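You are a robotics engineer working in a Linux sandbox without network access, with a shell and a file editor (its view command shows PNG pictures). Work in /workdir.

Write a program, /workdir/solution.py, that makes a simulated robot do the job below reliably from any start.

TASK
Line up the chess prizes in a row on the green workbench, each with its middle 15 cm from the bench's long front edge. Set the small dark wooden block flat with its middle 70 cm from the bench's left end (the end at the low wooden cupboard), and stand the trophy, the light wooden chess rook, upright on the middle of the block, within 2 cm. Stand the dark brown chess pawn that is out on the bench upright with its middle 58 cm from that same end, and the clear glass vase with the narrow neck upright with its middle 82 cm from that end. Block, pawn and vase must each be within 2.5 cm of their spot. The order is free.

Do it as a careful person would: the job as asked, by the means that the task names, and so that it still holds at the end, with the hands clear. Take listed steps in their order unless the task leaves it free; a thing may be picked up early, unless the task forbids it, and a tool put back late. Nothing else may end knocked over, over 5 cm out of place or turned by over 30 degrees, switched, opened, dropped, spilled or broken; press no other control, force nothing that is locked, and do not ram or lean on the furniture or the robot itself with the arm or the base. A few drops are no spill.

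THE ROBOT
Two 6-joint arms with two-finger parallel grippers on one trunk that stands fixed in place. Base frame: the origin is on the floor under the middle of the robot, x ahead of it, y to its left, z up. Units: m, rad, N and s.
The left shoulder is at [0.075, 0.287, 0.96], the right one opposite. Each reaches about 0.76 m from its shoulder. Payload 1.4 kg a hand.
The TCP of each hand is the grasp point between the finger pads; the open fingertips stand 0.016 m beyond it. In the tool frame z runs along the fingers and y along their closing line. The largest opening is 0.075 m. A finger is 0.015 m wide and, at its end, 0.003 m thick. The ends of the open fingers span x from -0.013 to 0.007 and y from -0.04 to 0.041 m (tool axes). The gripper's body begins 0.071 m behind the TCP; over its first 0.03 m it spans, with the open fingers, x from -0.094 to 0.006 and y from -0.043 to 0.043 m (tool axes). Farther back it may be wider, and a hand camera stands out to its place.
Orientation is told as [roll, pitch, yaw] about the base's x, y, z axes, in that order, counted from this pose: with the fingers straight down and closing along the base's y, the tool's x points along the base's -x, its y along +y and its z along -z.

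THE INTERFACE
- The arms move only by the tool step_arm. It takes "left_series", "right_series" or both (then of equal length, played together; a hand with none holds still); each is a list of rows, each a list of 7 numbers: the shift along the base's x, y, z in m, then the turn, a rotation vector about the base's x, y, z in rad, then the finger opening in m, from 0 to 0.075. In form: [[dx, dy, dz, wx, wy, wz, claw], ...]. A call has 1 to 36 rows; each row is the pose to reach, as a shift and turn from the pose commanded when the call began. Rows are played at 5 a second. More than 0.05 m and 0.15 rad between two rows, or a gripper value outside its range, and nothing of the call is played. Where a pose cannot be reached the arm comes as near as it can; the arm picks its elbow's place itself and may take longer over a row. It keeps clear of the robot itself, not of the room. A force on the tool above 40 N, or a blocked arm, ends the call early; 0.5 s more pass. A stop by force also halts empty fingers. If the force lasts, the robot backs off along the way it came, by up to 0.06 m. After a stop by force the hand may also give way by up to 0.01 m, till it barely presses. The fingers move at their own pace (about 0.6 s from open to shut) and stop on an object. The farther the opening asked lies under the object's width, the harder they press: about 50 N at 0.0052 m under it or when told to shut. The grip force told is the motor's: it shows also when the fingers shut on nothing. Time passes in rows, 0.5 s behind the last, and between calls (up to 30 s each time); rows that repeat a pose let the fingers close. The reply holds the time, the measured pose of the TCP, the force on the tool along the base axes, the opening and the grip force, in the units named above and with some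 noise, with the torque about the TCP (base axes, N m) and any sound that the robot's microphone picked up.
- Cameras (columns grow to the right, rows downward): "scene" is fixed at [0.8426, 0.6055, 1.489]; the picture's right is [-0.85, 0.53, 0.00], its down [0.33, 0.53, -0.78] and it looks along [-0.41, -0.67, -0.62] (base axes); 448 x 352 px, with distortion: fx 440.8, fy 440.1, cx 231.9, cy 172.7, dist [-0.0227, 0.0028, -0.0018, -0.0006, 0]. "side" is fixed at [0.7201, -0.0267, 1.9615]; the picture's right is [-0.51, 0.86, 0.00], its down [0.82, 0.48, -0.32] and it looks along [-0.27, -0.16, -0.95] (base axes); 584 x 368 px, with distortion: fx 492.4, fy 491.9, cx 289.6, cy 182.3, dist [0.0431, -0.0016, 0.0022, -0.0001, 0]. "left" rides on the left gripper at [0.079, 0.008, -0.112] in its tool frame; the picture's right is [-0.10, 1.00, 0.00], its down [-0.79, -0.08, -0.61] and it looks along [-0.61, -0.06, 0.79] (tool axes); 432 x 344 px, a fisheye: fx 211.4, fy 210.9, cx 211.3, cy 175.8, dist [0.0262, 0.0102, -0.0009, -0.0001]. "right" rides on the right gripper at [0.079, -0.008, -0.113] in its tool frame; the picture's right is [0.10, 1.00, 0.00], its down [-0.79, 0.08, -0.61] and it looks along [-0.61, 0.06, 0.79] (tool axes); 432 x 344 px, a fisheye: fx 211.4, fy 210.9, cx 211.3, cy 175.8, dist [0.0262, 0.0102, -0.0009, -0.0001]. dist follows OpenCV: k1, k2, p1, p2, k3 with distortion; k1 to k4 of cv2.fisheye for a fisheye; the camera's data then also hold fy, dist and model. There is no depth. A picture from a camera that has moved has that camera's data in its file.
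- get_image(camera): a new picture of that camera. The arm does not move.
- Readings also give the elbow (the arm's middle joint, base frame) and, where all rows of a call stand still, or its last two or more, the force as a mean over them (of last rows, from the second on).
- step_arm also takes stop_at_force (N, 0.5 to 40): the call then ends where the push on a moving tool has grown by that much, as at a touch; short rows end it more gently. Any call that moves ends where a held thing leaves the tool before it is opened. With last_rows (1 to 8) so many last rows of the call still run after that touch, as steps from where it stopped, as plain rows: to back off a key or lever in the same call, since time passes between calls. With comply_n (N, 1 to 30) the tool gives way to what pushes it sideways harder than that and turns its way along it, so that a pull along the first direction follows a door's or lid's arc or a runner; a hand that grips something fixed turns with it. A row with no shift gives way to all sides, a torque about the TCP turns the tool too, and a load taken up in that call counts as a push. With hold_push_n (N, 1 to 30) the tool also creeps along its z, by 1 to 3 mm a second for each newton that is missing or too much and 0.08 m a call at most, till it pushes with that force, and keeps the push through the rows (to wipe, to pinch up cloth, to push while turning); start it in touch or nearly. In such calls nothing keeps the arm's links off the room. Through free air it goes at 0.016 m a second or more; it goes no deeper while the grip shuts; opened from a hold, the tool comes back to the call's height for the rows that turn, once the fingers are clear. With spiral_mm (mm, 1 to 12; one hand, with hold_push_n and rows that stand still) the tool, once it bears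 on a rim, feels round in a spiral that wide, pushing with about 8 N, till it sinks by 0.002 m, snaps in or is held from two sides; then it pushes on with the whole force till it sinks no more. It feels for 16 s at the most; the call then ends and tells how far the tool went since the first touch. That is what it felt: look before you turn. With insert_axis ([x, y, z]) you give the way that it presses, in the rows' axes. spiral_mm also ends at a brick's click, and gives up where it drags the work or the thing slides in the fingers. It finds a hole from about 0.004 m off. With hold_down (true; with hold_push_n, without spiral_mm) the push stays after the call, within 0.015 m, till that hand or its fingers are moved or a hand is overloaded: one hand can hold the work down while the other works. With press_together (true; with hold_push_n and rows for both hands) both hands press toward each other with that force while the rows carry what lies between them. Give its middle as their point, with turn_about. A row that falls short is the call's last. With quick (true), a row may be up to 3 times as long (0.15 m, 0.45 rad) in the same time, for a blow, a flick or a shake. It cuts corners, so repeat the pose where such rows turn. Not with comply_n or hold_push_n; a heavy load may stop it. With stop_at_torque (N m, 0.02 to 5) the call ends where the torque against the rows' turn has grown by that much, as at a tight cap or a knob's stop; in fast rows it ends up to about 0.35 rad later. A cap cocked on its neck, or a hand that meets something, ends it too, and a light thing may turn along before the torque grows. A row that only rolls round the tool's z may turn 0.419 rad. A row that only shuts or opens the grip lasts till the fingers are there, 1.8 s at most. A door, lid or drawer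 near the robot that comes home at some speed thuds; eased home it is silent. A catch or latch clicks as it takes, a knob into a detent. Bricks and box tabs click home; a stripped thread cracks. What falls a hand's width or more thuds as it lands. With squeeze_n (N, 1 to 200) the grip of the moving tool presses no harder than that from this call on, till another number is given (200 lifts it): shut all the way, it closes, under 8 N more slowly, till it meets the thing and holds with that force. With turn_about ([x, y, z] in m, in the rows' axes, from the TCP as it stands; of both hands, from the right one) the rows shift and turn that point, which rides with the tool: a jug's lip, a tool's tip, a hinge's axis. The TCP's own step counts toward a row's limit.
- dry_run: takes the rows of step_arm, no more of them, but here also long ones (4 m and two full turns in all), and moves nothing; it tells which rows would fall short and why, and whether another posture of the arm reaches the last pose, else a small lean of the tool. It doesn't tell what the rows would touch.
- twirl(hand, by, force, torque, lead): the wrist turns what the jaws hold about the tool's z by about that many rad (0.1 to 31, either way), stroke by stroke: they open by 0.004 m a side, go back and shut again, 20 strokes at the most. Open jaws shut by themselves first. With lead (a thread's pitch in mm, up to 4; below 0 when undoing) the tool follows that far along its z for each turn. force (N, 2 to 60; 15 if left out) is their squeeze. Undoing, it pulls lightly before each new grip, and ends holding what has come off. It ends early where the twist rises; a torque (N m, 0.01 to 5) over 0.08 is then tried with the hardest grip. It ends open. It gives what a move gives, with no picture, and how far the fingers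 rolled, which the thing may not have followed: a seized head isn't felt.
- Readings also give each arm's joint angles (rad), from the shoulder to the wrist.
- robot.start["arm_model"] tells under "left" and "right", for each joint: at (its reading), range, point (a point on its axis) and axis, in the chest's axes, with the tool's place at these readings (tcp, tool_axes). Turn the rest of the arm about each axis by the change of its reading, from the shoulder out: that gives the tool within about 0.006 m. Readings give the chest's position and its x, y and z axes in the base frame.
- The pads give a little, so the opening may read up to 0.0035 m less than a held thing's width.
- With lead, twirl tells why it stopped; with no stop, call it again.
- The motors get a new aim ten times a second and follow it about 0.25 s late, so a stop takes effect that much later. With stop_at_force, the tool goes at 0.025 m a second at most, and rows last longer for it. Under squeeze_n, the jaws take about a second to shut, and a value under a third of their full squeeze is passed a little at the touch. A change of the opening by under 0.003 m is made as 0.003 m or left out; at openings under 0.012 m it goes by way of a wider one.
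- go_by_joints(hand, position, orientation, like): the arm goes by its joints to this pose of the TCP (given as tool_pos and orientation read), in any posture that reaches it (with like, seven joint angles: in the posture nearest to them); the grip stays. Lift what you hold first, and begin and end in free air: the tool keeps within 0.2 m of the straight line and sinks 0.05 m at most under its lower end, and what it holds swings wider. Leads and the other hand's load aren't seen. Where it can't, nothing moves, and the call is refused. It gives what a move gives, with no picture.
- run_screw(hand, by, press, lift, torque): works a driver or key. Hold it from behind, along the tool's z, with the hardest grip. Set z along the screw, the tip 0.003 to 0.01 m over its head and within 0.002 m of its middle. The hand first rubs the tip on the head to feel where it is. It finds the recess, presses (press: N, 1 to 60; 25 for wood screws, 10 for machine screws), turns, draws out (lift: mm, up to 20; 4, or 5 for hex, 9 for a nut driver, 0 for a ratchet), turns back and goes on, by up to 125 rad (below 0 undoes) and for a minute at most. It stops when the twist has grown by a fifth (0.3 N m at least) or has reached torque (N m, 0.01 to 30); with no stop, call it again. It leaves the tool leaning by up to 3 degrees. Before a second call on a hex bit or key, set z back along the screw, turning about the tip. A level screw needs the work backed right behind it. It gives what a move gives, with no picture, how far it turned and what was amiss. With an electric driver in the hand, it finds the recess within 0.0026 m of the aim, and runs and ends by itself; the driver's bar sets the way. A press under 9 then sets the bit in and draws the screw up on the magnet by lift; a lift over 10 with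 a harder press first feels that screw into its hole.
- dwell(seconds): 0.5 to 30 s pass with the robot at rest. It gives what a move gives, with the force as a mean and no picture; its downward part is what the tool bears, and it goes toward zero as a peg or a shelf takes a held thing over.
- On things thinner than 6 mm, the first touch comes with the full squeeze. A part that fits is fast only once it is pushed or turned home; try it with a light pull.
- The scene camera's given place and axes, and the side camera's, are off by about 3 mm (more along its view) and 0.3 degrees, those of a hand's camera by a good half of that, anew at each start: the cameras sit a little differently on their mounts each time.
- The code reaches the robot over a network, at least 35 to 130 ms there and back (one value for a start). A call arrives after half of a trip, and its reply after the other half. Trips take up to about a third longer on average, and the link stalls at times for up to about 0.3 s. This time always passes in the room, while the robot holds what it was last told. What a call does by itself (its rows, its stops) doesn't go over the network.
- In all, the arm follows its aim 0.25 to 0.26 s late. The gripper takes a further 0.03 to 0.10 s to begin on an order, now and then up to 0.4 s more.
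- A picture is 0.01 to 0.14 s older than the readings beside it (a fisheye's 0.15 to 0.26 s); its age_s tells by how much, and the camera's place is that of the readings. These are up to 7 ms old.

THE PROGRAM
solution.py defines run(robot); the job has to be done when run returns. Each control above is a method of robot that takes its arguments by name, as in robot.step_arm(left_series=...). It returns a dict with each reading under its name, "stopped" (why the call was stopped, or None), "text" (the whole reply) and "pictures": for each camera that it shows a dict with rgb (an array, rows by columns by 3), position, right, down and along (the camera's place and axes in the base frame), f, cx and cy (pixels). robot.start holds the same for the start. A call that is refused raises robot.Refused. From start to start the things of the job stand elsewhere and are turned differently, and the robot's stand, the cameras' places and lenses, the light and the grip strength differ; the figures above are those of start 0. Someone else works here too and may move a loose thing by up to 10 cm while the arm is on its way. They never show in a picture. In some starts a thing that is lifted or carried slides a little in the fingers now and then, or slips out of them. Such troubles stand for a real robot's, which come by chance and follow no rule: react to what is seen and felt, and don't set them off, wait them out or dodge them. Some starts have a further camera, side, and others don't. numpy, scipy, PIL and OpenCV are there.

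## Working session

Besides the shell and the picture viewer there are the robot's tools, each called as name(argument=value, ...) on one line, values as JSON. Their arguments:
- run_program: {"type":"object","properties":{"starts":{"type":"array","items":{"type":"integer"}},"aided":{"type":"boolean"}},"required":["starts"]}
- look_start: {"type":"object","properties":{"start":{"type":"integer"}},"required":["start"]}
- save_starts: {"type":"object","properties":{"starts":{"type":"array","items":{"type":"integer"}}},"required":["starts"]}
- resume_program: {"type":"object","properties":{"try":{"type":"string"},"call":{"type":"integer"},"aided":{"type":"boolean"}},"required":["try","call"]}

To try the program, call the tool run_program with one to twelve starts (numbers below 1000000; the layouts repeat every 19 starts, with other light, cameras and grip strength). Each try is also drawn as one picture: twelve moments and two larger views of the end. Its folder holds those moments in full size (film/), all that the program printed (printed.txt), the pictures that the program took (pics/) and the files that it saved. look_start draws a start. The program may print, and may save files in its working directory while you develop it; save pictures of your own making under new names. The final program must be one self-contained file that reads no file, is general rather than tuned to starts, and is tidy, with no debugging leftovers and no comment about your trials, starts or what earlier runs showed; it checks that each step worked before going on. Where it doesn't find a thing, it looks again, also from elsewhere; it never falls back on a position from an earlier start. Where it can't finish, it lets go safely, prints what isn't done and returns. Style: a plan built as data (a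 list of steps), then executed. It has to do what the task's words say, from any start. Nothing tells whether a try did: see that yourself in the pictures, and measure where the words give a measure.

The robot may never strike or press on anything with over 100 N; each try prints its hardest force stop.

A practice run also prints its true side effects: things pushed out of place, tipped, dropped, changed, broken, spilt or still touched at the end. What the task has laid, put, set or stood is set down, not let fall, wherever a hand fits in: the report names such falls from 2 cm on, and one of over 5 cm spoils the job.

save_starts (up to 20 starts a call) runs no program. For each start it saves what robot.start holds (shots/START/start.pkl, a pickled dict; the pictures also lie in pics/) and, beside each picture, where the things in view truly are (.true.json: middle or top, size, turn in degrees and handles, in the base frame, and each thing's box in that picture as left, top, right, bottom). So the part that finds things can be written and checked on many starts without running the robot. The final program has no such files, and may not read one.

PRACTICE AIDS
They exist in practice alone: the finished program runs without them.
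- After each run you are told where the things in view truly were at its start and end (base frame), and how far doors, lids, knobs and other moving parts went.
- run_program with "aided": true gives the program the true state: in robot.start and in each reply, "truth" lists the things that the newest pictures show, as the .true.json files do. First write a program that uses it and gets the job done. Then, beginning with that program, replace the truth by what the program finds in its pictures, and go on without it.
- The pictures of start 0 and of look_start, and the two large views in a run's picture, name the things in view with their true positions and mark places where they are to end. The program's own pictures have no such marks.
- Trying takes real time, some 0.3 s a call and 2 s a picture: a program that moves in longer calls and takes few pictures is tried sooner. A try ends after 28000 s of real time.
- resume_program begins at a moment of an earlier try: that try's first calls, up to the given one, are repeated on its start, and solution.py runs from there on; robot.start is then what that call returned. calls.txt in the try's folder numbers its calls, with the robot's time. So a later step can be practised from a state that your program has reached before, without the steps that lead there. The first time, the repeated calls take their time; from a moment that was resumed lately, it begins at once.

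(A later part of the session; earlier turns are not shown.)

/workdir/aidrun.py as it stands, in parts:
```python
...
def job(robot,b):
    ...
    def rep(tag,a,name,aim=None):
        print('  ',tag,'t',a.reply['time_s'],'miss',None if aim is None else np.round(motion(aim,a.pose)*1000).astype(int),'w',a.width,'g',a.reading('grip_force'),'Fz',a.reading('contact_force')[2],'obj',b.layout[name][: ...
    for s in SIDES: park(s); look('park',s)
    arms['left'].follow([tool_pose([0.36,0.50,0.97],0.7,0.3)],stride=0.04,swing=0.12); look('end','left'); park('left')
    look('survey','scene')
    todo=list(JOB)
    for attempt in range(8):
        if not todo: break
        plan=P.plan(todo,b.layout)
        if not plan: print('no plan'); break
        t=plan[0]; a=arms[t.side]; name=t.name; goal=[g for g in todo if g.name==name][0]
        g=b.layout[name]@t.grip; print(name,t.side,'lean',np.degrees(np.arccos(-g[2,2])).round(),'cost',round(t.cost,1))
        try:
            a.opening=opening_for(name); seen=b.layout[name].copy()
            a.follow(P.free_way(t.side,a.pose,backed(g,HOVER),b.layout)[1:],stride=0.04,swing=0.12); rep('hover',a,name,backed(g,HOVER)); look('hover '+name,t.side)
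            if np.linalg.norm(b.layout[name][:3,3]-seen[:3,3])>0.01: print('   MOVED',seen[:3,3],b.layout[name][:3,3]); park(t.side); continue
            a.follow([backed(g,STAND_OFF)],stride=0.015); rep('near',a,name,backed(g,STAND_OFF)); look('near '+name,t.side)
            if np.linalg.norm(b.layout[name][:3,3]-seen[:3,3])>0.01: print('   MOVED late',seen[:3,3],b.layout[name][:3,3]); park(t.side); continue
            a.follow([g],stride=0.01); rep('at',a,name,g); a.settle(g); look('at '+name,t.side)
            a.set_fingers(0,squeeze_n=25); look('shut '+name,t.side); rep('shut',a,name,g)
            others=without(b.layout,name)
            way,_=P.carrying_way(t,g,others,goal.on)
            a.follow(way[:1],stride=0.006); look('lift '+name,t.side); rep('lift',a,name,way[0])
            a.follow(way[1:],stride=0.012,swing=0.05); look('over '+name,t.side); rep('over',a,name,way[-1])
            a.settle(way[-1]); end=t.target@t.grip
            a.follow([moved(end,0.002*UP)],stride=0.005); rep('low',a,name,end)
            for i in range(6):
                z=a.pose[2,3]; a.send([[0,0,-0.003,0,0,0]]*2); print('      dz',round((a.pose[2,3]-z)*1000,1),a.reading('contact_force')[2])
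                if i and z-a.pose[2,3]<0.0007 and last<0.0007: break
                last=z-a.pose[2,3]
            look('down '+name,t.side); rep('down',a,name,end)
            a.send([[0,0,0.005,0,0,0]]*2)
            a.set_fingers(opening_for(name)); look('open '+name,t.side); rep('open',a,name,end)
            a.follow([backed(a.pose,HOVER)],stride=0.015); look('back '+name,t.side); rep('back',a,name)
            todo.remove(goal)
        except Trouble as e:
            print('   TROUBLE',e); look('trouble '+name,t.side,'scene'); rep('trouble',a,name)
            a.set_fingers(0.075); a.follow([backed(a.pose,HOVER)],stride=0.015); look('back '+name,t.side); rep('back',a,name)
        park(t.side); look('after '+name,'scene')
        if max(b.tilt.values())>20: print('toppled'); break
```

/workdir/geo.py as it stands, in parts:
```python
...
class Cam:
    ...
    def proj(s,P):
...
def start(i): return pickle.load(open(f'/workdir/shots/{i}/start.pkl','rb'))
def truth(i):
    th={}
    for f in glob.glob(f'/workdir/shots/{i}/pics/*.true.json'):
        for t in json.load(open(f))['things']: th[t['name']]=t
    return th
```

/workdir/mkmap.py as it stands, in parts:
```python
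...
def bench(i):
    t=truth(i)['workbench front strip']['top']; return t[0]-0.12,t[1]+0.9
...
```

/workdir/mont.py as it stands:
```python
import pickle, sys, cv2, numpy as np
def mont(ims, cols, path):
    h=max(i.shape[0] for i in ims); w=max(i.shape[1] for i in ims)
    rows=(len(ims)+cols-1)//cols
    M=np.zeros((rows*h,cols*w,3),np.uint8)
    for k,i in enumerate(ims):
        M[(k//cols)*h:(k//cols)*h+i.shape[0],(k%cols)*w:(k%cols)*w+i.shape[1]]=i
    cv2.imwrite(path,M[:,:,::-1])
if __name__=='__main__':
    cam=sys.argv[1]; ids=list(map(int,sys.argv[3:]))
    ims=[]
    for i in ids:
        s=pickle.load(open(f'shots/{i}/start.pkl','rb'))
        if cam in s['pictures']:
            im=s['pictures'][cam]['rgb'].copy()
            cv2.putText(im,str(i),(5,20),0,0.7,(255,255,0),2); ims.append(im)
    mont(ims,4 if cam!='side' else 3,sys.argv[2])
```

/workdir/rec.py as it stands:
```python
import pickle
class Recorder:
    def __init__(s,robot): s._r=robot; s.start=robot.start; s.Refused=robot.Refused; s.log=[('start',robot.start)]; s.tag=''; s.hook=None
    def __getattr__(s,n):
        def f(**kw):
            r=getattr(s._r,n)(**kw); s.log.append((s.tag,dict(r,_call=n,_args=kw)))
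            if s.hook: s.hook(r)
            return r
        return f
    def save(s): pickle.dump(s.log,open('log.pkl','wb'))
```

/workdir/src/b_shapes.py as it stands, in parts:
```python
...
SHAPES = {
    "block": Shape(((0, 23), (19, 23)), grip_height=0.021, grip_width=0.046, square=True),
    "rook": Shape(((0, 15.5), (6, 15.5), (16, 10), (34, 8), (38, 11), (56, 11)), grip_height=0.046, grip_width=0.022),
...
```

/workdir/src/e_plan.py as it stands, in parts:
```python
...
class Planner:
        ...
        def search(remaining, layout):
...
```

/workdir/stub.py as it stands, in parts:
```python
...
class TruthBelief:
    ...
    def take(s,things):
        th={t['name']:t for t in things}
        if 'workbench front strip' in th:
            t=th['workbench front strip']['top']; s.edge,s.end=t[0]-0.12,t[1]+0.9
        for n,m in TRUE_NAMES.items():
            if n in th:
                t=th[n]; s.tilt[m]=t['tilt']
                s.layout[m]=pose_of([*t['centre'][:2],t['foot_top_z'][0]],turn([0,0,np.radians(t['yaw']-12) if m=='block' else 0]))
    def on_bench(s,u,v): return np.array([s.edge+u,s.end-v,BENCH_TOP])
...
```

```bash
cd /workdir; head -22 runs/004_start0/printed.txt; cat > show.py <<'E'
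import pickle,sys,cv2,re
from mont import mont
L=pickle.load(open(sys.argv[1]+'/log.pkl','rb')); pat=sys.argv[2]; k=float(sys.argv[3]) if len(sys.argv)>3 else 1
ims=[]
for n,(tag,r) in enumerate(L):
    for c,p in r.get('pictures',{}).items():
        if re.search(pat,f'{n}:{tag}:{c}'):
            im=p['rgb'].copy()
            if k!=1: im=cv2.resize(im[60:260,110:330],None,fx=k,fy=k,interpolation=cv2.INTER_CUBIC)
            cv2.putText(im,f'{n} {tag}',(5,20),0,0.6,(255,255,0),2); ims.append(im)
mont(ims,4,'v/p.png')
E
python3 show.py runs/004_start0 '(near|at|over) ' 1.8
```

```text
block right lean 35.0 cost 1.5
   hover t 16.9 miss [ 0 -2 -2  0  8 -2] w 0.075 g 0.0 Fz 1.6 obj [ 0.441 -0.279  0.8  ] tilt 0
   near t 18.6 miss [-2  2 -6  5 17 11] w 0.075 g 0.0 Fz 0.0 obj [ 0.441 -0.279  0.8  ] tilt 0
   at t 20.5 miss [ 0  1 -2  2 10 -1] w 0.075 g 0.0 Fz 1.2 obj [ 0.441 -0.279  0.8  ] tilt 0
   shut t 25.8 miss [-3 -1 -1  0 12  0] w 0.0499 g 20.8 Fz 0.3 obj [ 0.44  -0.279  0.8  ] tilt 0
   lift t 27.3 miss [ 1  0 -2 -1  4  0] w 0.0499 g 21.5 Fz -3.2 obj [ 0.445 -0.279  0.811] tilt 1
   over t 33.0 miss [  3   0   2   9 -17   0] w 0.0499 g 20.9 Fz -0.4 obj [ 0.515 -0.001  0.814] tilt 2
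   low t 35.3 miss [-1  0  1  0  4  1] w 0.0499 g 21.1 Fz 1.5 obj [0.511 0.    0.802] tilt 1
      dz -2.1 2.1
      dz -0.3 3.9
      dz 0.1 3.7
   down t 38.3 miss [ 1  1 -1  5 -3  0] w 0.0499 g 21.0 Fz 3.7 obj [0.512 0.001 0.8  ] tilt 1
   open t 40.9 miss [  4  -1   0   3 -13  -3] w 0.0748 g 0.1 Fz 2.0 obj [0.512 0.001 0.8  ] tilt 0
   back t 43.2 miss None w 0.0748 g 0.1 Fz 0.2 obj [0.512 0.001 0.8  ] tilt 0
rook left lean 35.0 cost 2.5
   hover t 52.7 miss [ 2 -4 -7  8  8 -2] w 0.062 g 0.1 Fz -0.2 obj [ 0.375 -0.046  0.8  ] tilt 0
   near t 54.2 miss [ 0 -4 -2  2  4 -7] w 0.062 g 0.1 Fz 0.3 obj [ 0.375 -0.046  0.8  ] tilt 0
   at t 56.1 miss [ 3 -3 -2  2  0 -2] w 0.062 g 0.0 Fz 0.4 obj [ 0.375 -0.046  0.8  ] tilt 0
   shut t 61.0 miss [-1  0  0 -5 -2  0] w 0.0235 g 23.1 Fz 0.3 obj [ 0.373 -0.047  0.8  ] tilt 3
   lift t 62.6 miss [-1  1 -1  0  3  0] w 0.0235 g 23.1 Fz -2.3 obj [ 0.373 -0.047  0.811] tilt 3
   over t 66.7 miss [ 0 -1  3  0 -4 -4] w 0.0235 g 22.7 Fz -0.7 obj [ 0.511 -0.001  0.833] tilt 3
   low t 69.2 miss [ 0 -1  2  1  5  0] w 0.0235 g 22.6 Fz 1.7 obj [ 0.51  -0.001  0.821] tilt 3
```

View /workdir/v/p.png

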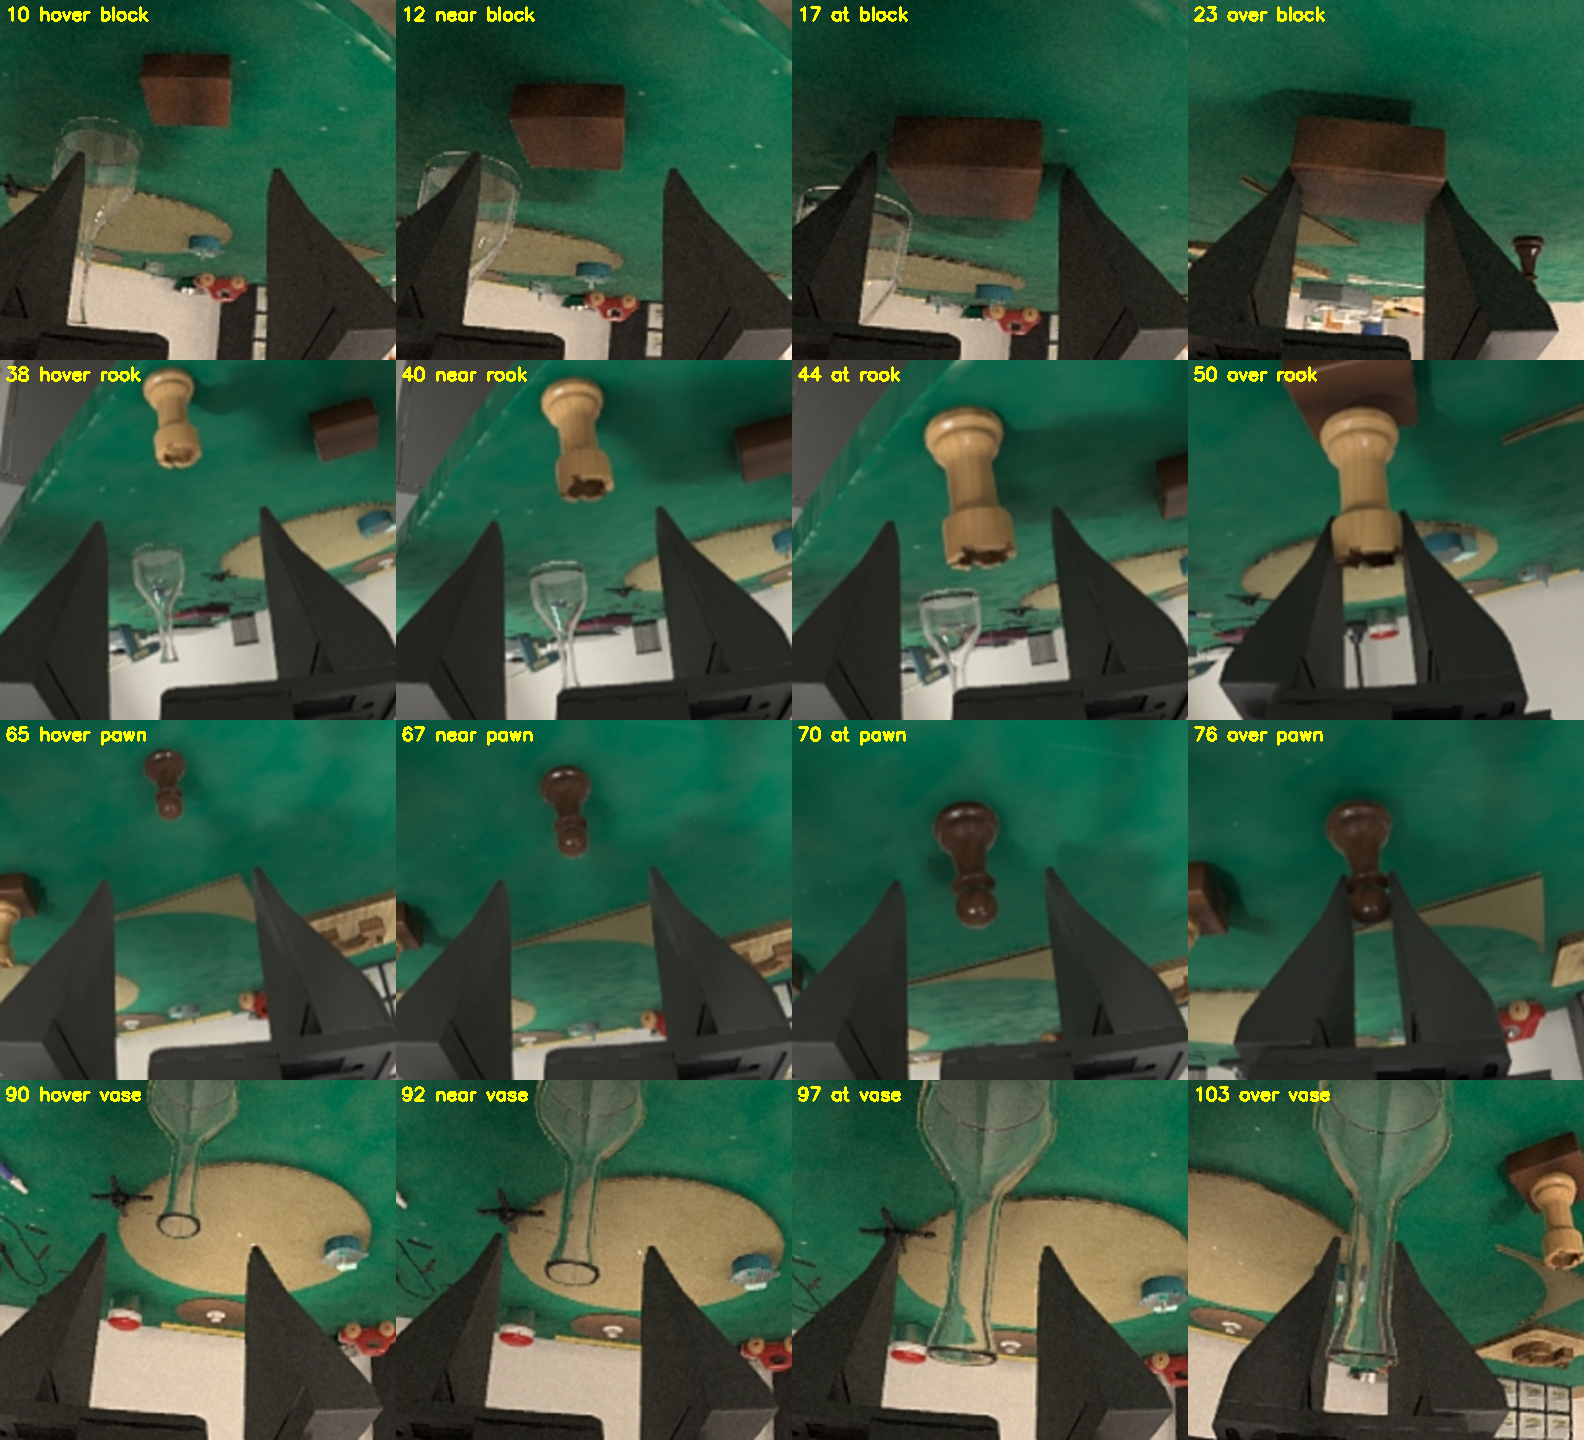

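```bash
cd /workdir; sed -i "s/np.radians(t\['yaw'\]-12)/np.radians(t['yaw'])/" stub.py; sed -i 's/Shape(((0, 23), (19, 23)), grip_height=0.021, grip_width=0.046/Shape(((0, 25), (20, 25)), grip_height=0.021, grip_width=0.05/' src/b_shapes.py; cat >> rec.py <<'E'
_dbg=[]
def dprint(*a): _dbg.append(' '.join(map(str,a)))
_save=Recorder.save
def _s(s): _save(s); open('dbg.txt','w').write('\n'.join(_dbg)+'\n')
Recorder.save=_s
E
sed -i "s/print('  ',tag/dprint('  ',tag/; s/print('      dz'/dprint('      dz'/; s/; print(name,t.side/; dprint(name,t.side/" aidrun.py; sed -i "s/print('   TROUBLE',e)/print('   TROUBLE',name,e); dprint('TROUBLE',e)/" aidrun.py; cat src/a_base.py src/b_shapes.py src/d_arm.py src/e_plan.py stub.py rec.py aidrun.py > solution.py
```

```text
(no output)
```

run_program(starts=[1,2,4,5,7,9,12,15], aided=true)

```text
start 1: the program ran to its end; ended at 165 s after 120 calls; force stops 0; side effects: none; picture: runs/005_start1/film.png
truly, at the start (base frame, m): walnut plinth middle [0.474, -0.184, 0.81], turned 129.0 degrees; workbench front strip top [0.475, -0.15, 0.8], turned -90.0 degrees; chess rook middle [0.39, -0.037, 0.828], turned -155.0 degrees; walnut plinth top top [0.474, -0.184, 0.819], turned 117.0 degrees; chess pawn middle [0.431, 0.179, 0.824], turned -106.0 degrees; bud vase middle [0.563, -0.297, 0.875], turned 61.0 degrees
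truly, at the end (base frame, m): walnut plinth middle [0.512, 0.046, 0.81], turned -121.0 degrees; workbench front strip top [0.475, -0.15, 0.8], turned -90.0 degrees; chess rook middle [0.514, 0.044, 0.848], turned -141.0 degrees; walnut plinth top top [0.512, 0.046, 0.819], turned -133.0 degrees; chess pawn middle [0.503, 0.169, 0.824], turned -106.0 degrees; bud vase middle [0.503, -0.076, 0.875], turned 91.0 degrees
truly, parts that move: blue motor shaft turns from 0 (shut) to 360 (open) degrees: 0 at the start, 0 to 0 on the way, 0 at the end; right turn button turns from 0 (shut) to 90 (open) degrees: -0 at the start, -0 to -0 on the way, -0 at the end; left turn button turns from 0 (shut) to 90 (open) degrees: 0 at the start, 0 to 0 on the way, 0 at the end
   MOVED late [ 0.474 -0.184  0.8  ] [ 0.529 -0.191  0.8  ]

start 2: the program ran to its end; ended at 140 s after 113 calls; force stops 0; side effects: none; picture: runs/005_start2/film.png
truly, at the start (base frame, m): walnut plinth middle [0.376, -0.201, 0.81], turned 9.0 degrees; workbench front strip top [0.425, -0.15, 0.8], turned -90.0 degrees; chess rook middle [0.385, -0.008, 0.828], turned 10.0 degrees; walnut plinth top top [0.376, -0.201, 0.819], turned -3.0 degrees; chess pawn middle [0.468, 0.259, 0.824], turned -60.0 degrees; bud vase middle [0.509, -0.225, 0.875], turned 129.0 degrees; big cardboard offcut middle [0.645, 0.169, 0.802], turned -88.0 degrees
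truly, at the end (base frame, m): walnut plinth middle [0.458, 0.042, 0.81], turned 12.0 degrees; workbench front strip top [0.425, -0.15, 0.8], turned -90.0 degrees; chess rook middle [0.466, 0.045, 0.848], turned 10.0 degrees; walnut plinth top top [0.458, 0.042, 0.819], turned 0.0 degrees; chess pawn middle [0.452, 0.173, 0.824], turned -75.0 degrees; bud vase middle [0.457, -0.075, 0.875], turned 144.0 degrees; super glue tube middle [0.649, -0.448, 0.805], turned 118.0 degrees; big cardboard offcut middle [0.645, 0.169, 0.802], turned -88.0 degrees; motor lead connector middle [0.665, 0.466, 0.805], turned -32.0 degrees
truly, parts that move: left turn button turns from 0 (shut) to 90 (open) degrees: 0 at the start, 0 to 0 on the way, 0 at the end; right turn button turns from 0 (shut) to 90 (open) degrees: -0 at the start, -0 to -0 on the way, -0 at the end; blue motor shaft turns from 0 (shut) to 360 (open) degrees: 0 at the start, 0 to 0 on the way, 0 at the end

start 4: the program ran to its end; ended at 147 s after 114 calls; force stops 0; side effects: none; picture: runs/005_start4/film.png
truly, at the start (base frame, m): walnut plinth middle [0.519, -0.052, 0.81], turned 19.0 degrees; workbench front strip top [0.525, -0.15, 0.8], turned -90.0 degrees; chess rook middle [0.443, -0.05, 0.828], turned 33.0 degrees; walnut plinth top top [0.519, -0.052, 0.819], turned 7.0 degrees; chess pawn middle [0.55, 0.298, 0.824], turned 134.0 degrees; bud vase middle [0.497, -0.319, 0.875], turned 123.0 degrees
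truly, at the end (base frame, m): walnut plinth middle [0.558, 0.047, 0.81], turned 16.0 degrees; workbench front strip top [0.525, -0.15, 0.8], turned -90.0 degrees; chess rook middle [0.559, 0.047, 0.848], turned 48.0 degrees; walnut plinth top top [0.558, 0.047, 0.819], turned 4.0 degrees; chess pawn middle [0.555, 0.167, 0.824], turned 119.0 degrees; bud vase middle [0.555, -0.074, 0.875], turned 154.0 degrees
truly, parts that move: right turn button turns from 0 (shut) to 90 (open) degrees: -0 at the start, -0 to -0 on the way, -0 at the end; left turn button turns from 0 (shut) to 90 (open) degrees: 0 at the start, 0 to 0 on the way, 0 at the end

start 5: the program ran to its end; ended at 145 s after 113 calls; force stops 0; side effects: none; picture: runs/005_start5/film.png
truly, at the start (base frame, m): walnut plinth middle [0.469, -0.23, 0.81], turned -13.0 degrees; workbench front strip top [0.525, -0.15, 0.8], turned -90.0 degrees; chess rook middle [0.481, -0.032, 0.828], turned -164.0 degrees; walnut plinth top top [0.469, -0.23, 0.819], turned -25.0 degrees; chess pawn middle [0.508, 0.383, 0.824], turned -68.0 degrees; bud vase middle [0.524, -0.137, 0.875], turned -39.0 degrees
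truly, at the end (base frame, m): walnut plinth middle [0.558, 0.049, 0.81], turned 14.0 degrees; workbench front strip top [0.525, -0.15, 0.8], turned -90.0 degrees; chess rook middle [0.562, 0.049, 0.848], turned -164.0 degrees; walnut plinth top top [0.558, 0.049, 0.819], turned 2.0 degrees; chess pawn middle [0.556, 0.172, 0.824], turned -98.0 degrees; bud vase middle [0.553, -0.074, 0.875], turned -24.0 degrees
truly, parts that move: left turn button turns from 0 (shut) to 90 (open) degrees: 0 at the start, 0 to 0 on the way, 0 at the end; right turn button turns from 0 (shut) to 90 (open) degrees: -0 at the start, -0 to -0 on the way, -0 at the end; left outlet switch turns from -12 (shut) to 12 (open) degrees: -12 at the start, -12 to -12 on the way, -12 at the end

start 7: the program ran to its end; ended at 180 s after 144 calls; force stops 0; side effects: none; picture: runs/005_start7/film.png
truly, at the start (base frame, m): walnut plinth middle [0.537, -0.264, 0.81], turned 164.0 degrees; workbench front strip top [0.575, -0.2, 0.8], turned -90.0 degrees; chess rook middle [0.599, -0.095, 0.828], turned -127.0 degrees; walnut plinth top top [0.537, -0.264, 0.819], turned 152.0 degrees; chess pawn middle [0.466, 0.294, 0.824], turned 65.0 degrees; bud vase middle [0.662, -0.295, 0.875], turned -83.0 degrees
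truly, at the end (base frame, m): walnut plinth middle [0.605, 0.006, 0.81], turned -180.0 degrees; workbench front strip top [0.575, -0.2, 0.8], turned -90.0 degrees; chess rook middle [0.603, 0.009, 0.848], turned -127.0 degrees; walnut plinth top top [0.605, 0.006, 0.819], turned 168.0 degrees; chess pawn middle [0.604, 0.123, 0.824], turned 50.0 degrees; bud vase middle [0.606, -0.118, 0.875], turned -67.0 degrees
truly, parts that move: right turn button turns from 0 (shut) to 90 (open) degrees: -0 at the start, -0 to -0 on the way, -0 at the end; blue motor shaft turns from 0 (shut) to 360 (open) degrees: 0 at the start, 0 to 0 on the way, 0 at the end; left turn button turns from 0 (shut) to 90 (open) degrees: 0 at the start, 0 to 0 on the way, 0 at the end
   TROUBLE rook the right arm stopped in row 8 (right hand): the held thing left the tool; the commanded pose is now the measured one

start 9: the program ran to its end; ended at 140 s after 114 calls; force stops 0; side effects: none; picture: runs/005_start9/film.png
truly, at the start (base frame, m): walnut plinth middle [0.42, -0.248, 0.81], turned 128.0 degrees; workbench front strip top [0.425, -0.2, 0.8], turned -90.0 degrees; chess rook middle [0.458, -0.117, 0.828], turned -104.0 degrees; walnut plinth top top [0.42, -0.248, 0.819], turned 116.0 degrees; chess pawn middle [0.394, 0.265, 0.824], turned 164.0 degrees; bud vase middle [0.484, -0.394, 0.875], turned 108.0 degrees; big cardboard offcut middle [0.645, 0.119, 0.802], turned -88.0 degrees; black cross connector middle [0.678, -0.362, 0.81], turned -74.0 degrees
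truly, at the end (base frame, m): walnut plinth middle [0.488, 0.018, 0.81], turned 110.0 degrees; workbench front strip top [0.425, -0.2, 0.8], turned -90.0 degrees; chess rook middle [0.449, 0.009, 0.828], turned -106.0 degrees; walnut plinth top top [0.488, 0.018, 0.819], turned 98.0 degrees; chess pawn middle [0.457, 0.126, 0.824], turned 135.0 degrees; bud vase middle [0.453, -0.121, 0.875], turned 154.0 degrees; motor lead middle [0.628, 0.572, 0.811]; super glue tube middle [0.649, -0.498, 0.805], turned 118.0 degrees; motor lead connector middle [0.665, 0.416, 0.805], turned -32.0 degrees
truly, parts that move: left turn button turns from 0 (shut) to 90 (open) degrees: 0 at the start, 0 to 0 on the way, 0 at the end; right turn button turns from 0 (shut) to 90 (open) degrees: -0 at the start, -0 to -0 on the way, -0 at the end; blue motor shaft turns from 0 (shut) to 360 (open) degrees: 0 at the start, 0 to 0 on the way, 0 at the end

start 12: the program crashed; ended at 0 s after 0 calls; force stops 0; side effects: none; picture: runs/005_start12/film.png
truly, at the start (base frame, m): walnut plinth middle [0.373, -0.313, 0.81], turned 84.0 degrees; workbench front strip top [0.475, -0.25, 0.8], turned -90.0 degrees; chess rook middle [0.402, -0.169, 0.828], turned 89.0 degrees; walnut plinth top top [0.373, -0.313, 0.819], turned 72.0 degrees; chess pawn middle [0.422, 0.28, 0.824], turned -41.0 degrees; bud vase middle [0.518, -0.235, 0.875], turned 81.0 degrees; big cardboard offcut middle [0.695, 0.069, 0.802], turned -88.0 degrees
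truly, at the end (base frame, m): walnut plinth middle [0.373, -0.313, 0.81], turned 84.0 degrees; workbench front strip top [0.475, -0.25, 0.8], turned -90.0 degrees; chess rook middle [0.402, -0.169, 0.828], turned 89.0 degrees; walnut plinth top top [0.373, -0.313, 0.819], turned 72.0 degrees; chess pawn middle [0.422, 0.28, 0.824], turned -41.0 degrees; bud vase middle [0.518, -0.235, 0.875], turned 81.0 degrees; big cardboard offcut middle [0.695, 0.069, 0.802], turned -88.0 degrees
Traceback (most recent call last):
  File "solution.py", line 544, in run
    try: job(robot,b)
         ~~~^^^^^^^^^
  File "solution.py", line 557, in job
    for s in SIDES: park(s); look('park',s)
                    ~~~~^^^
  File "solution.py", line 554, in park
    a.follow(P.free_way(s,a.pose,end,b.layout)[1:],stride=0.04,swing=0.12)
             ~~~~~~~~~~^^^^^^^^^^^^^^^^^^^^^^^
  File "solution.py", line 454, in free_way
    raise Trouble(f"the {side} hand has no free way")
<run_path>.Trouble: the left hand has no free way

start 15: the program crashed; ended at 0 s after 0 calls; force stops 0; side effects: none; picture: runs/005_start15/film.png
truly, at the start (base frame, m): walnut plinth middle [0.328, -0.259, 0.81], turned -46.0 degrees; workbench front strip top [0.425, -0.25, 0.8], turned -90.0 degrees; chess rook middle [0.382, -0.182, 0.828], turned 170.0 degrees; walnut plinth top top [0.328, -0.259, 0.819], turned -58.0 degrees; chess pawn middle [0.359, 0.066, 0.824], turned 86.0 degrees; bud vase middle [0.502, -0.393, 0.875], turned -105.0 degrees; big cardboard offcut middle [0.645, 0.069, 0.802], turned -88.0 degrees; black cross connector middle [0.678, -0.412, 0.81], turned -74.0 degrees
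truly, at the end (base frame, m): walnut plinth middle [0.328, -0.259, 0.81], turned -46.0 degrees; workbench front strip top [0.425, -0.25, 0.8], turned -90.0 degrees; chess rook middle [0.382, -0.182, 0.828], turned 170.0 degrees; walnut plinth top top [0.328, -0.259, 0.819], turned -58.0 degrees; chess pawn middle [0.359, 0.066, 0.824], turned 86.0 degrees; bud vase middle [0.502, -0.393, 0.875], turned -105.0 degrees; big cardboard offcut middle [0.645, 0.069, 0.802], turned -88.0 degrees; black cross connector middle [0.678, -0.412, 0.81], turned -74.0 degrees
Traceback (most recent call last):
  File "solution.py", line 544, in run
    try: job(robot,b)
         ~~~^^^^^^^^^
  File "solution.py", line 557, in job
    for s in SIDES: park(s); look('park',s)
                    ~~~~^^^
  File "solution.py", line 554, in park
    a.follow(P.free_way(s,a.pose,end,b.layout)[1:],stride=0.04,swing=0.12)
             ~~~~~~~~~~^^^^^^^^^^^^^^^^^^^^^^^
  File "solution.py", line 454, in free_way
    raise Trouble(f"the {side} hand has no free way")
<run_path>.Trouble: the left hand has no free way
```

```bash
cd /workdir; grep -A14 '^rook' runs/005_start9/dbg.txt; grep -A8 '^rook' runs/005_start7/dbg.txt | head -12;  head -5 runs/005_start1/dbg.txt; for i in 1 2 4 5 7 9; do grep -E 'shut|lift|over t|down t' runs/005_start$i/dbg.txt | grep -v hover | awk -v s=$i '{for(k=1;k<=NF;k++){if($k=="w")w=$(k+1); if($k=="tilt")t=$(k+1)}; gsub(/\]/," "); printf "%s(w%s z%s t%s) ", substr($1,1,1),w,$(NF-2),t; if($1=="down")printf "\n"}'; echo; done; python3 show.py runs/005_start9 '(shut|lift|over|down|open|back) rook' 1
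```

```text
rook right lean 25.0 cost 2.3
   hover t 51.9 miss [-1  0  4  5 -3  3] w 0.062 g 0.1 Fz -0.8 obj [ 0.458 -0.117  0.8  ] tilt 0
   near t 53.6 miss [ 0  0 -1  0  6  3] w 0.062 g 0.0 Fz 1.7 obj [ 0.458 -0.117  0.8  ] tilt 0
   at t 55.5 miss [ 0  1 -2  1  2  1] w 0.062 g 0.0 Fz 0.8 obj [ 0.458 -0.117  0.8  ] tilt 0
   shut t 59.7 miss [ 0 -1 -1 -8  4 -3] w 0.0239 g 21.5 Fz -0.4 obj [ 0.457 -0.116  0.8  ] tilt 3
   lift t 61.2 miss [-1  0 -3 -2  9  2] w 0.0239 g 21.6 Fz -2.0 obj [ 0.456 -0.115  0.81 ] tilt 2
   over t 65.7 miss [ 0 -1  1  2 -1  2] w 0.0235 g 26.7 Fz -0.9 obj [0.446 0.007 0.817] tilt 2
   low t 67.2 miss [ 1  1  2 -1  1  3] w 0.0235 g 26.8 Fz 1.7 obj [0.448 0.009 0.805] tilt 2
      dz -1.8 1.5
      dz -3.1 0.5
      dz -1.0 2.6
      dz -0.1 3.7
      dz -0.1 5.4
   down t 72.1 miss [ 2  1 -5  2 -4  1] w 0.0235 g 26.8 Fz 5.4 obj [0.449 0.01  0.8  ] tilt 2
   open t 74.6 miss [ 2  2 -6  6 -7  2] w 0.0625 g 0.1 Fz 1.7 obj [0.449 0.009 0.8  ] tilt 0
rook right lean 55.0 cost 3.1
   hover t 51.7 miss [1 0 3 2 3 4] w 0.0632 g 0.2 Fz 0.2 obj [ 0.599 -0.095  0.8  ] tilt 0
   near t 53.5 miss [ 3  0  6  6 -9 -1] w 0.0632 g 0.0 Fz 0.9 obj [ 0.599 -0.095  0.8  ] tilt 0
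   at t 55.6 miss [  6   1   5   7 -15   6] w 0.0632 g 0.0 Fz 0.4 obj [ 0.599 -0.095  0.8  ] tilt 0
   shut t 64.4 miss [-1  0 -1  2 -2 -2] w 0.0238 g 22.5 Fz -0.3 obj [ 0.598 -0.093  0.8  ] tilt 3
   lift t 66.0 miss [ 0 -1 -2 -3  5  0] w 0.0238 g 22.8 Fz -3.2 obj [ 0.599 -0.092  0.811] tilt 3
TROUBLE the right arm stopped in row 8 (right hand): the held thing left the tool; the commanded pose is now the measured one
   trouble t 68.8 miss None w 0.0 g 44.3 Fz -2.3 obj [ 0.559 -0.047  0.8  ] tilt 0
   back t 72.8 miss None w 0.0749 g 0.0 Fz -1.1 obj [ 0.559 -0.047  0.8  ] tilt 0
rook right lean 55.0 cost 3.2
   hover t 82.8 miss [ -1  -1  -1 -10   0   1] w 0.0616 g 0.1 Fz 0.4 obj [ 0.559 -0.047  0.8  ] tilt 0
   near t 84.5 miss [ 0 -1  1 -6  2  9] w 0.0616 g 0.0 Fz 0.4 obj [ 0.559 -0.047  0.8  ] tilt 0
block right lean 50.0 cost 2.1
   hover t 19.3 miss [-1 -1 -3  0  2 -4] w 0.0749 g 0.1 Fz 1.5 obj [ 0.474 -0.184  0.8  ] tilt 0
   near t 21.0 miss [-1  0 -2  2  3  2] w 0.0749 g 0.0 Fz 1.5 obj [ 0.529 -0.191  0.8  ] tilt 0
block right lean 35.0 cost 4.7
   hover t 33.0 miss [ -1   2   2   6 -10  -2] w 0.0749 g 0.0 Fz -0.9 obj [ 0.529 -0.191  0.8  ] tilt 0
s(w0.0497 z0.8 t1) l(w0.0497 z0.808 t2) o(w0.0497 z0.809 t3) d(w0.0494 z0.8 t2) 
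s(w0.024 z0.8 t5) l(w0.024 z0.809 t5) o(w0.0238 z0.839 t3) d(w0.0235 z0.82 t3) 
s(w0.0151 z0.8 t0) l(w0.0151 z0.815 t0) o(w0.0151 z0.815 t0) d(w0.0151 z0.8 t0) 
s(w0.0204 z0.8 t1) l(w0.0204 z0.8 t2) o(w0.0204 z0.805 t1) d(w0.0204 z0.799 t2) 

s(w0.0496 z0.8 t0) l(w0.0496 z0.81 t1) o(w0.0496 z0.806 t1) d(w0.0496 z0.8 t1) 
s(w0.0234 z0.799 t5) l(w0.0234 z0.815 t5) o(w0.0234 z0.834 t5) d(w0.023 z0.82 t2) 
s(w0.0154 z0.8 t0) l(w0.0154 z0.81 t1) o(w0.0154 z0.811 t1) d(w0.0154 z0.8 t1) 
s(w0.0205 z0.8 t1) l(w0.0205 z0.802 t1) o(w0.0205 z0.81 t0) d(w0.0205 z0.8 t2) 

s(w0.0501 z0.8 t0) l(w0.0501 z0.8 t2) o(w0.0501 z0.816 t2) d(w0.0498 z0.8 t1) 
s(w0.024 z0.8 t5) l(w0.024 z0.806 t5) o(w0.0237 z0.838 t5) d(w0.0237 z0.82 t4) 
s(w0.0153 z0.8 t2) l(w0.0153 z0.806 t2) o(w0.0153 z0.815 t2) d(w0.0153 z0.8 t2) 
s(w0.021 z0.8 t0) l(w0.021 z0.8 t2) o(w0.021 z0.809 t0) d(w0.021 z0.8 t1) 

s(w0.0152 z0.8 t0) l(w0.0152 z0.814 t1) o(w0.0152 z0.814 t1) d(w0.0152 z0.8 t1) 
s(w0.0204 z0.8 t0) l(w0.0204 z0.799 t2) o(w0.0204 z0.809 t1) d(w0.0204 z0.799 t2) 
s(w0.0496 z0.8 t0) l(w0.0496 z0.873 t0) o(w0.0496 z0.811 t1) d(w0.0496 z0.8 t0) 
s(w0.0236 z0.8 t0) l(w0.0236 z0.811 t1) o(w0.0236 z0.84 t2) d(w0.0236 z0.82 t0) 

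s(w0.0491 z0.8 t0) l(w0.0491 z0.813 t0) o(w0.0491 z0.811 t1) d(w0.0491 z0.8 t0) 
s(w0.0238 z0.8 t3) l(w0.0238 z0.811 t3) s(w0.0238 z0.8 t5) l(w0.0238 z0.828 t5) o(w0.0238 z0.834 t4) d(w0.0238 z0.82 t4) 
s(w0.0152 z0.8 t0) l(w0.0152 z0.81 t1) o(w0.0152 z0.807 t1) d(w0.0152 z0.8 t0) 
s(w0.023 z0.8 t1) l(w0.023 z0.8 t1) o(w0.023 z0.803 t1) d(w0.023 z0.8 t1) 

s(w0.0495 z0.8 t0) l(w0.0495 z0.811 t0) o(w0.0495 z0.808 t1) d(w0.0495 z0.8 t1) 
s(w0.0239 z0.8 t3) l(w0.0239 z0.81 t2) o(w0.0235 z0.817 t2) d(w0.0235 z0.8 t2) 
s(w0.0152 z0.8 t0) l(w0.0152 z0.81 t0) o(w0.0152 z0.809 t0) d(w0.0152 z0.8 t0) 
s(w0.0212 z0.8 t1) l(w0.0217 z0.8 t0) o(w0.0216 z0.8 t1) d(w0.0216 z0.8 t1) 
```

View /workdir/v/p.png

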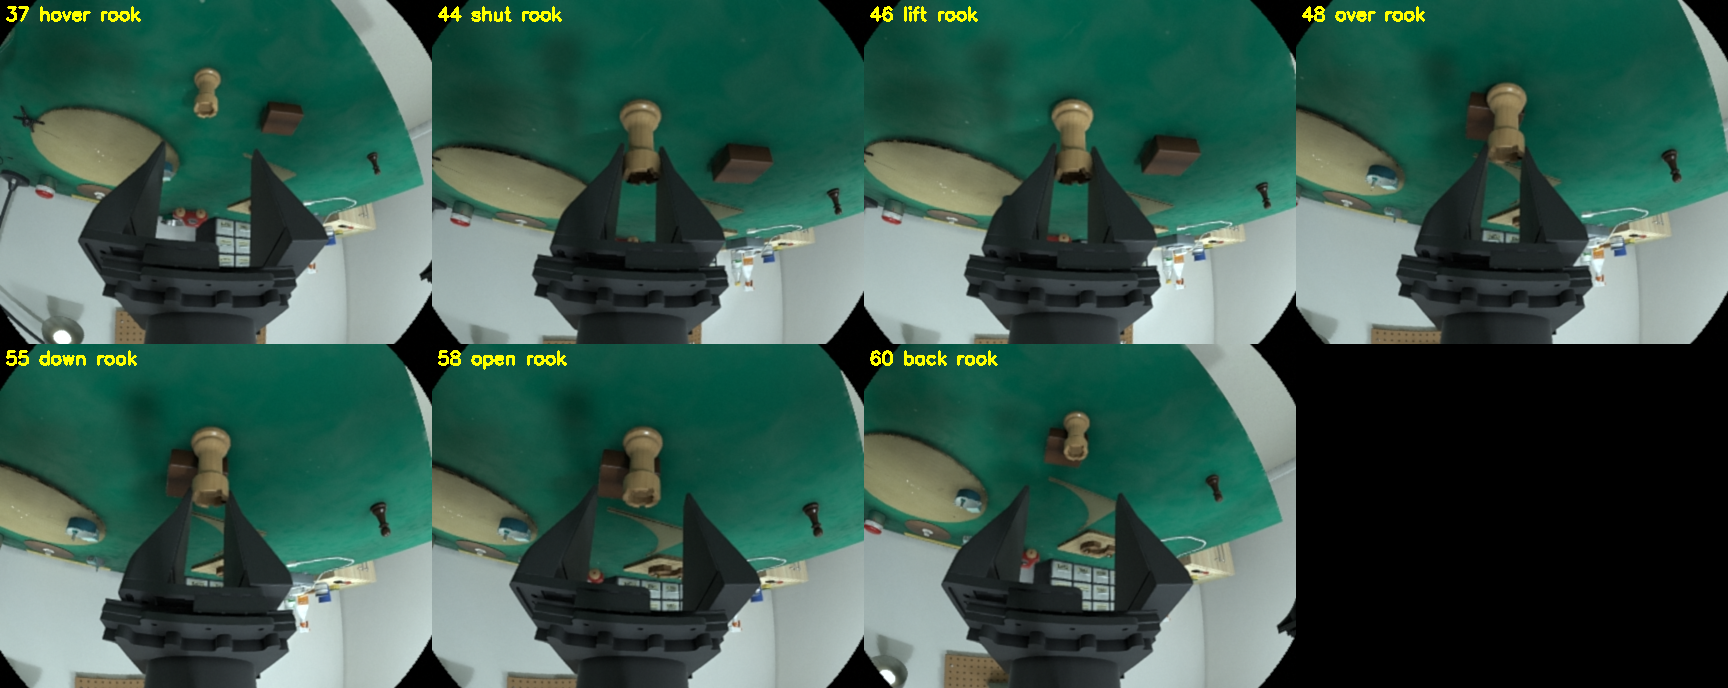

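save_starts(starts=[19,20,21,22,23,24,25,26,27,28,29,30,31,32,33,34,35,36,37,38])

```text
shots/19: start.pkl, pics/000_scene.true.json, pics/000_right.true.json, pics/000_left.true.json, pics/000_side.true.json
shots/20: start.pkl, pics/000_scene.true.json, pics/000_right.true.json, pics/000_left.true.json, pics/000_side.true.json
shots/21: start.pkl, pics/000_scene.true.json, pics/000_right.true.json, pics/000_left.true.json, pics/000_side.true.json
shots/22: start.pkl, pics/000_scene.true.json, pics/000_right.true.json, pics/000_left.true.json, pics/000_side.true.json
shots/23: start.pkl, pics/000_scene.true.json, pics/000_right.true.json, pics/000_left.true.json, pics/000_side.true.json
shots/24: start.pkl, pics/000_scene.true.json, pics/000_right.true.json, pics/000_left.true.json, pics/000_side.true.json
shots/25: start.pkl, pics/000_scene.true.json, pics/000_right.true.json, pics/000_left.true.json, pics/000_side.true.json
shots/26: start.pkl, pics/000_scene.true.json, pics/000_right.true.json, pics/000_left.true.json, pics/000_side.true.json
shots/27: start.pkl, pics/000_scene.true.json, pics/000_right.true.json, pics/000_left.true.json, pics/000_side.true.json
shots/28: start.pkl, pics/000_scene.true.json, pics/000_right.true.json, pics/000_left.true.json, pics/000_side.true.json
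shots/29: start.pkl, pics/000_scene.true.json, pics/000_right.true.json, pics/000_left.true.json, pics/000_side.true.json
shots/30: start.pkl, pics/000_scene.true.json, pics/000_right.true.json, pics/000_left.true.json, pics/000_side.true.json
shots/31: start.pkl, pics/000_scene.true.json, pics/000_right.true.json, pics/000_left.true.json, pics/000_side.true.json
shots/32: start.pkl, pics/000_scene.true.json, pics/000_right.true.json, pics/000_left.true.json, pics/000_side.true.json
shots/33: start.pkl, pics/000_scene.true.json, pics/000_right.true.json, pics/000_left.true.json, pics/000_side.true.json
shots/34: start.pkl, pics/000_scene.true.json, pics/000_right.true.json, pics/000_left.true.json, pics/000_side.true.json
shots/35: start.pkl, pics/000_scene.true.json, pics/000_right.true.json, pics/000_left.true.json, pics/000_side.true.json
shots/36: start.pkl, pics/000_scene.true.json, pics/000_right.true.json, pics/000_left.true.json, pics/000_side.true.json
shots/37: start.pkl, pics/000_scene.true.json, pics/000_right.true.json, pics/000_left.true.json, pics/000_side.true.json
shots/38: start.pkl, pics/000_scene.true.json, pics/000_right.true.json, pics/000_left.true.json, pics/000_side.true.json
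```

```bash
cd /workdir; cat > col.py <<'E'
from geo import *
from mkmap import bench
np.set_printoptions(precision=2,suppress=True,linewidth=220)
import collections
D=collections.defaultdict(list)
for i in range(39):
    s=start(i); th=truth(i); ex,ly=bench(i)
    for c in ('scene','side'):
        if c not in s['pictures']: print('no',c,i); continue
        cam=Cam(s['pictures'][c]); im=cv2.GaussianBlur(cam.rgb.astype(np.float32),(0,0),0.8)
        def at(P):
            uv=np.round(cam.proj(P)).astype(int)
            return im[uv[1],uv[0]] if 0<=uv[0]<im.shape[1] and 0<=uv[1]<im.shape[0] else None
        g=im[(im[...,1]>1.6*im[...,0])&(im[...,1]>30)]; ref=np.median(g,0); D['ref'].append(ref)
        for t in json.load(open(f'shots/{i}/pics/000_{c}.true.json'))['things']:
            if 'box' in t and t['name'] in('chess rook','chess pawn','walnut plinth','bud vase'):
                l,u,r,b=t['box']; P=np.array(t['centre'])
                uv=cam.proj(P); d=np.array([(l+r)/2,(u+b)/2])
                if t['name']=='bud vase': v=at(P-[0,0,.045])
                else: v=im[int(round(d[1]-.5)),int(round(d[0]-.5))]
                if v is not None: D[t['name']].append(np.r_[v/ref[1]])
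        v=at(np.array([ex+0.42,ly-0.93,0.804]))
        if v is not None: D['card'].append(v/ref[1])
        v=at(np.array([ex+0.12,ly-1.0,0.8]))
        if v is not None: D['dark green'].append(v/ref[1])
for k,v in D.items():
    v=np.array(v); 
    print(k.ljust(14),'G',np.percentile(v[:,1],[2,15,50,85,98]),'R/G',np.percentile(v[:,0]/v[:,1],[2,15,50,85,98]),'B/G',np.percentile(v[:,2]/v[:,1],[2,15,50,85,98]))
print([ (i,truth(i)['workbench front strip']['top'][:2]==truth(i-19)['workbench front strip']['top'][:2], truth(i)['bud vase']['centre']==truth(i-19)['bud vase']['centre']) for i in (19,20,21,22)], start(19)['pictures']['scene']['position'],start(0)['pictures']['scene']['position'])
E
python3 col.py
```

```text
ref            G [ 80.44  90.58 100.64 111.21 123.39] R/G [0.2  0.23 0.26 0.27 0.3 ] B/G [0.69 0.72 0.75 0.78 0.8 ]
walnut plinth  G [0.41 0.52 0.62 0.74 0.93] R/G [1.09 1.17 1.29 1.37 1.42] B/G [0.7  0.75 0.81 0.9  0.93]
chess rook     G [0.61 0.67 0.83 1.08 1.3 ] R/G [1.02 1.12 1.21 1.29 1.35] B/G [0.52 0.57 0.62 0.68 0.72]
chess pawn     G [0.24 0.28 0.37 0.58 0.74] R/G [0.51 0.72 1.12 1.26 1.32] B/G [0.59 0.63 0.72 0.78 0.83]
bud vase       G [0.66 0.82 0.88 1.01 1.09] R/G [0.57 0.62 0.72 0.78 0.82] B/G [0.74 0.79 0.82 0.85 0.9 ]
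card           G [1.24 1.34 1.49 1.58 1.6 ] R/G [1.   1.05 1.07 1.1  1.12] B/G [0.68 0.7  0.72 0.75 0.78]
dark green     G [0.41 0.53 0.65 0.89 0.95] R/G [0.04 0.06 0.11 0.22 0.91] B/G [0.62 0.67 0.71 0.76 0.85]
[(19, True, True), (20, True, True), (21, True, True), (22, True, True)] [ 0.68 -0.84  1.76] [0.84 0.61 1.49]
```

```bash
cd /workdir; cat > crops.py <<'E'
from geo import *
from mont import mont
ims=[]
for name in ('bud vase','chess pawn','chess rook','walnut plinth'):
  row1=[];row2=[]
  for i in (1,2,5,7,10,12,17,19,22,26,31,36):
    cam=Cam(start(i)['pictures']['scene']); P=np.array(truth(i)[name]['centre']); u=np.round(cam.proj(P)).astype(int)
    im=cv2.copyMakeBorder(cam.rgb,40,40,40,40,0); k=24 if name=='bud vase' else 12
    c=im[u[1]+40-k:u[1]+40+k,u[0]+40-k:u[0]+40+k]; row1.append(cv2.resize(c,(132,132),interpolation=cv2.INTER_NEAREST))
    c=c.astype(float); f=np.clip(c[...,0]/(c[...,1]+3)/1.4,0,1)*255
    row2.append(cv2.resize(np.repeat(f[...,None],3,2).astype(np.uint8),(132,132),interpolation=cv2.INTER_NEAREST))
  ims+=row1+row2
mont(ims,12,'v/p.png')
E
python3 crops.py
```

```text
(no output)
```

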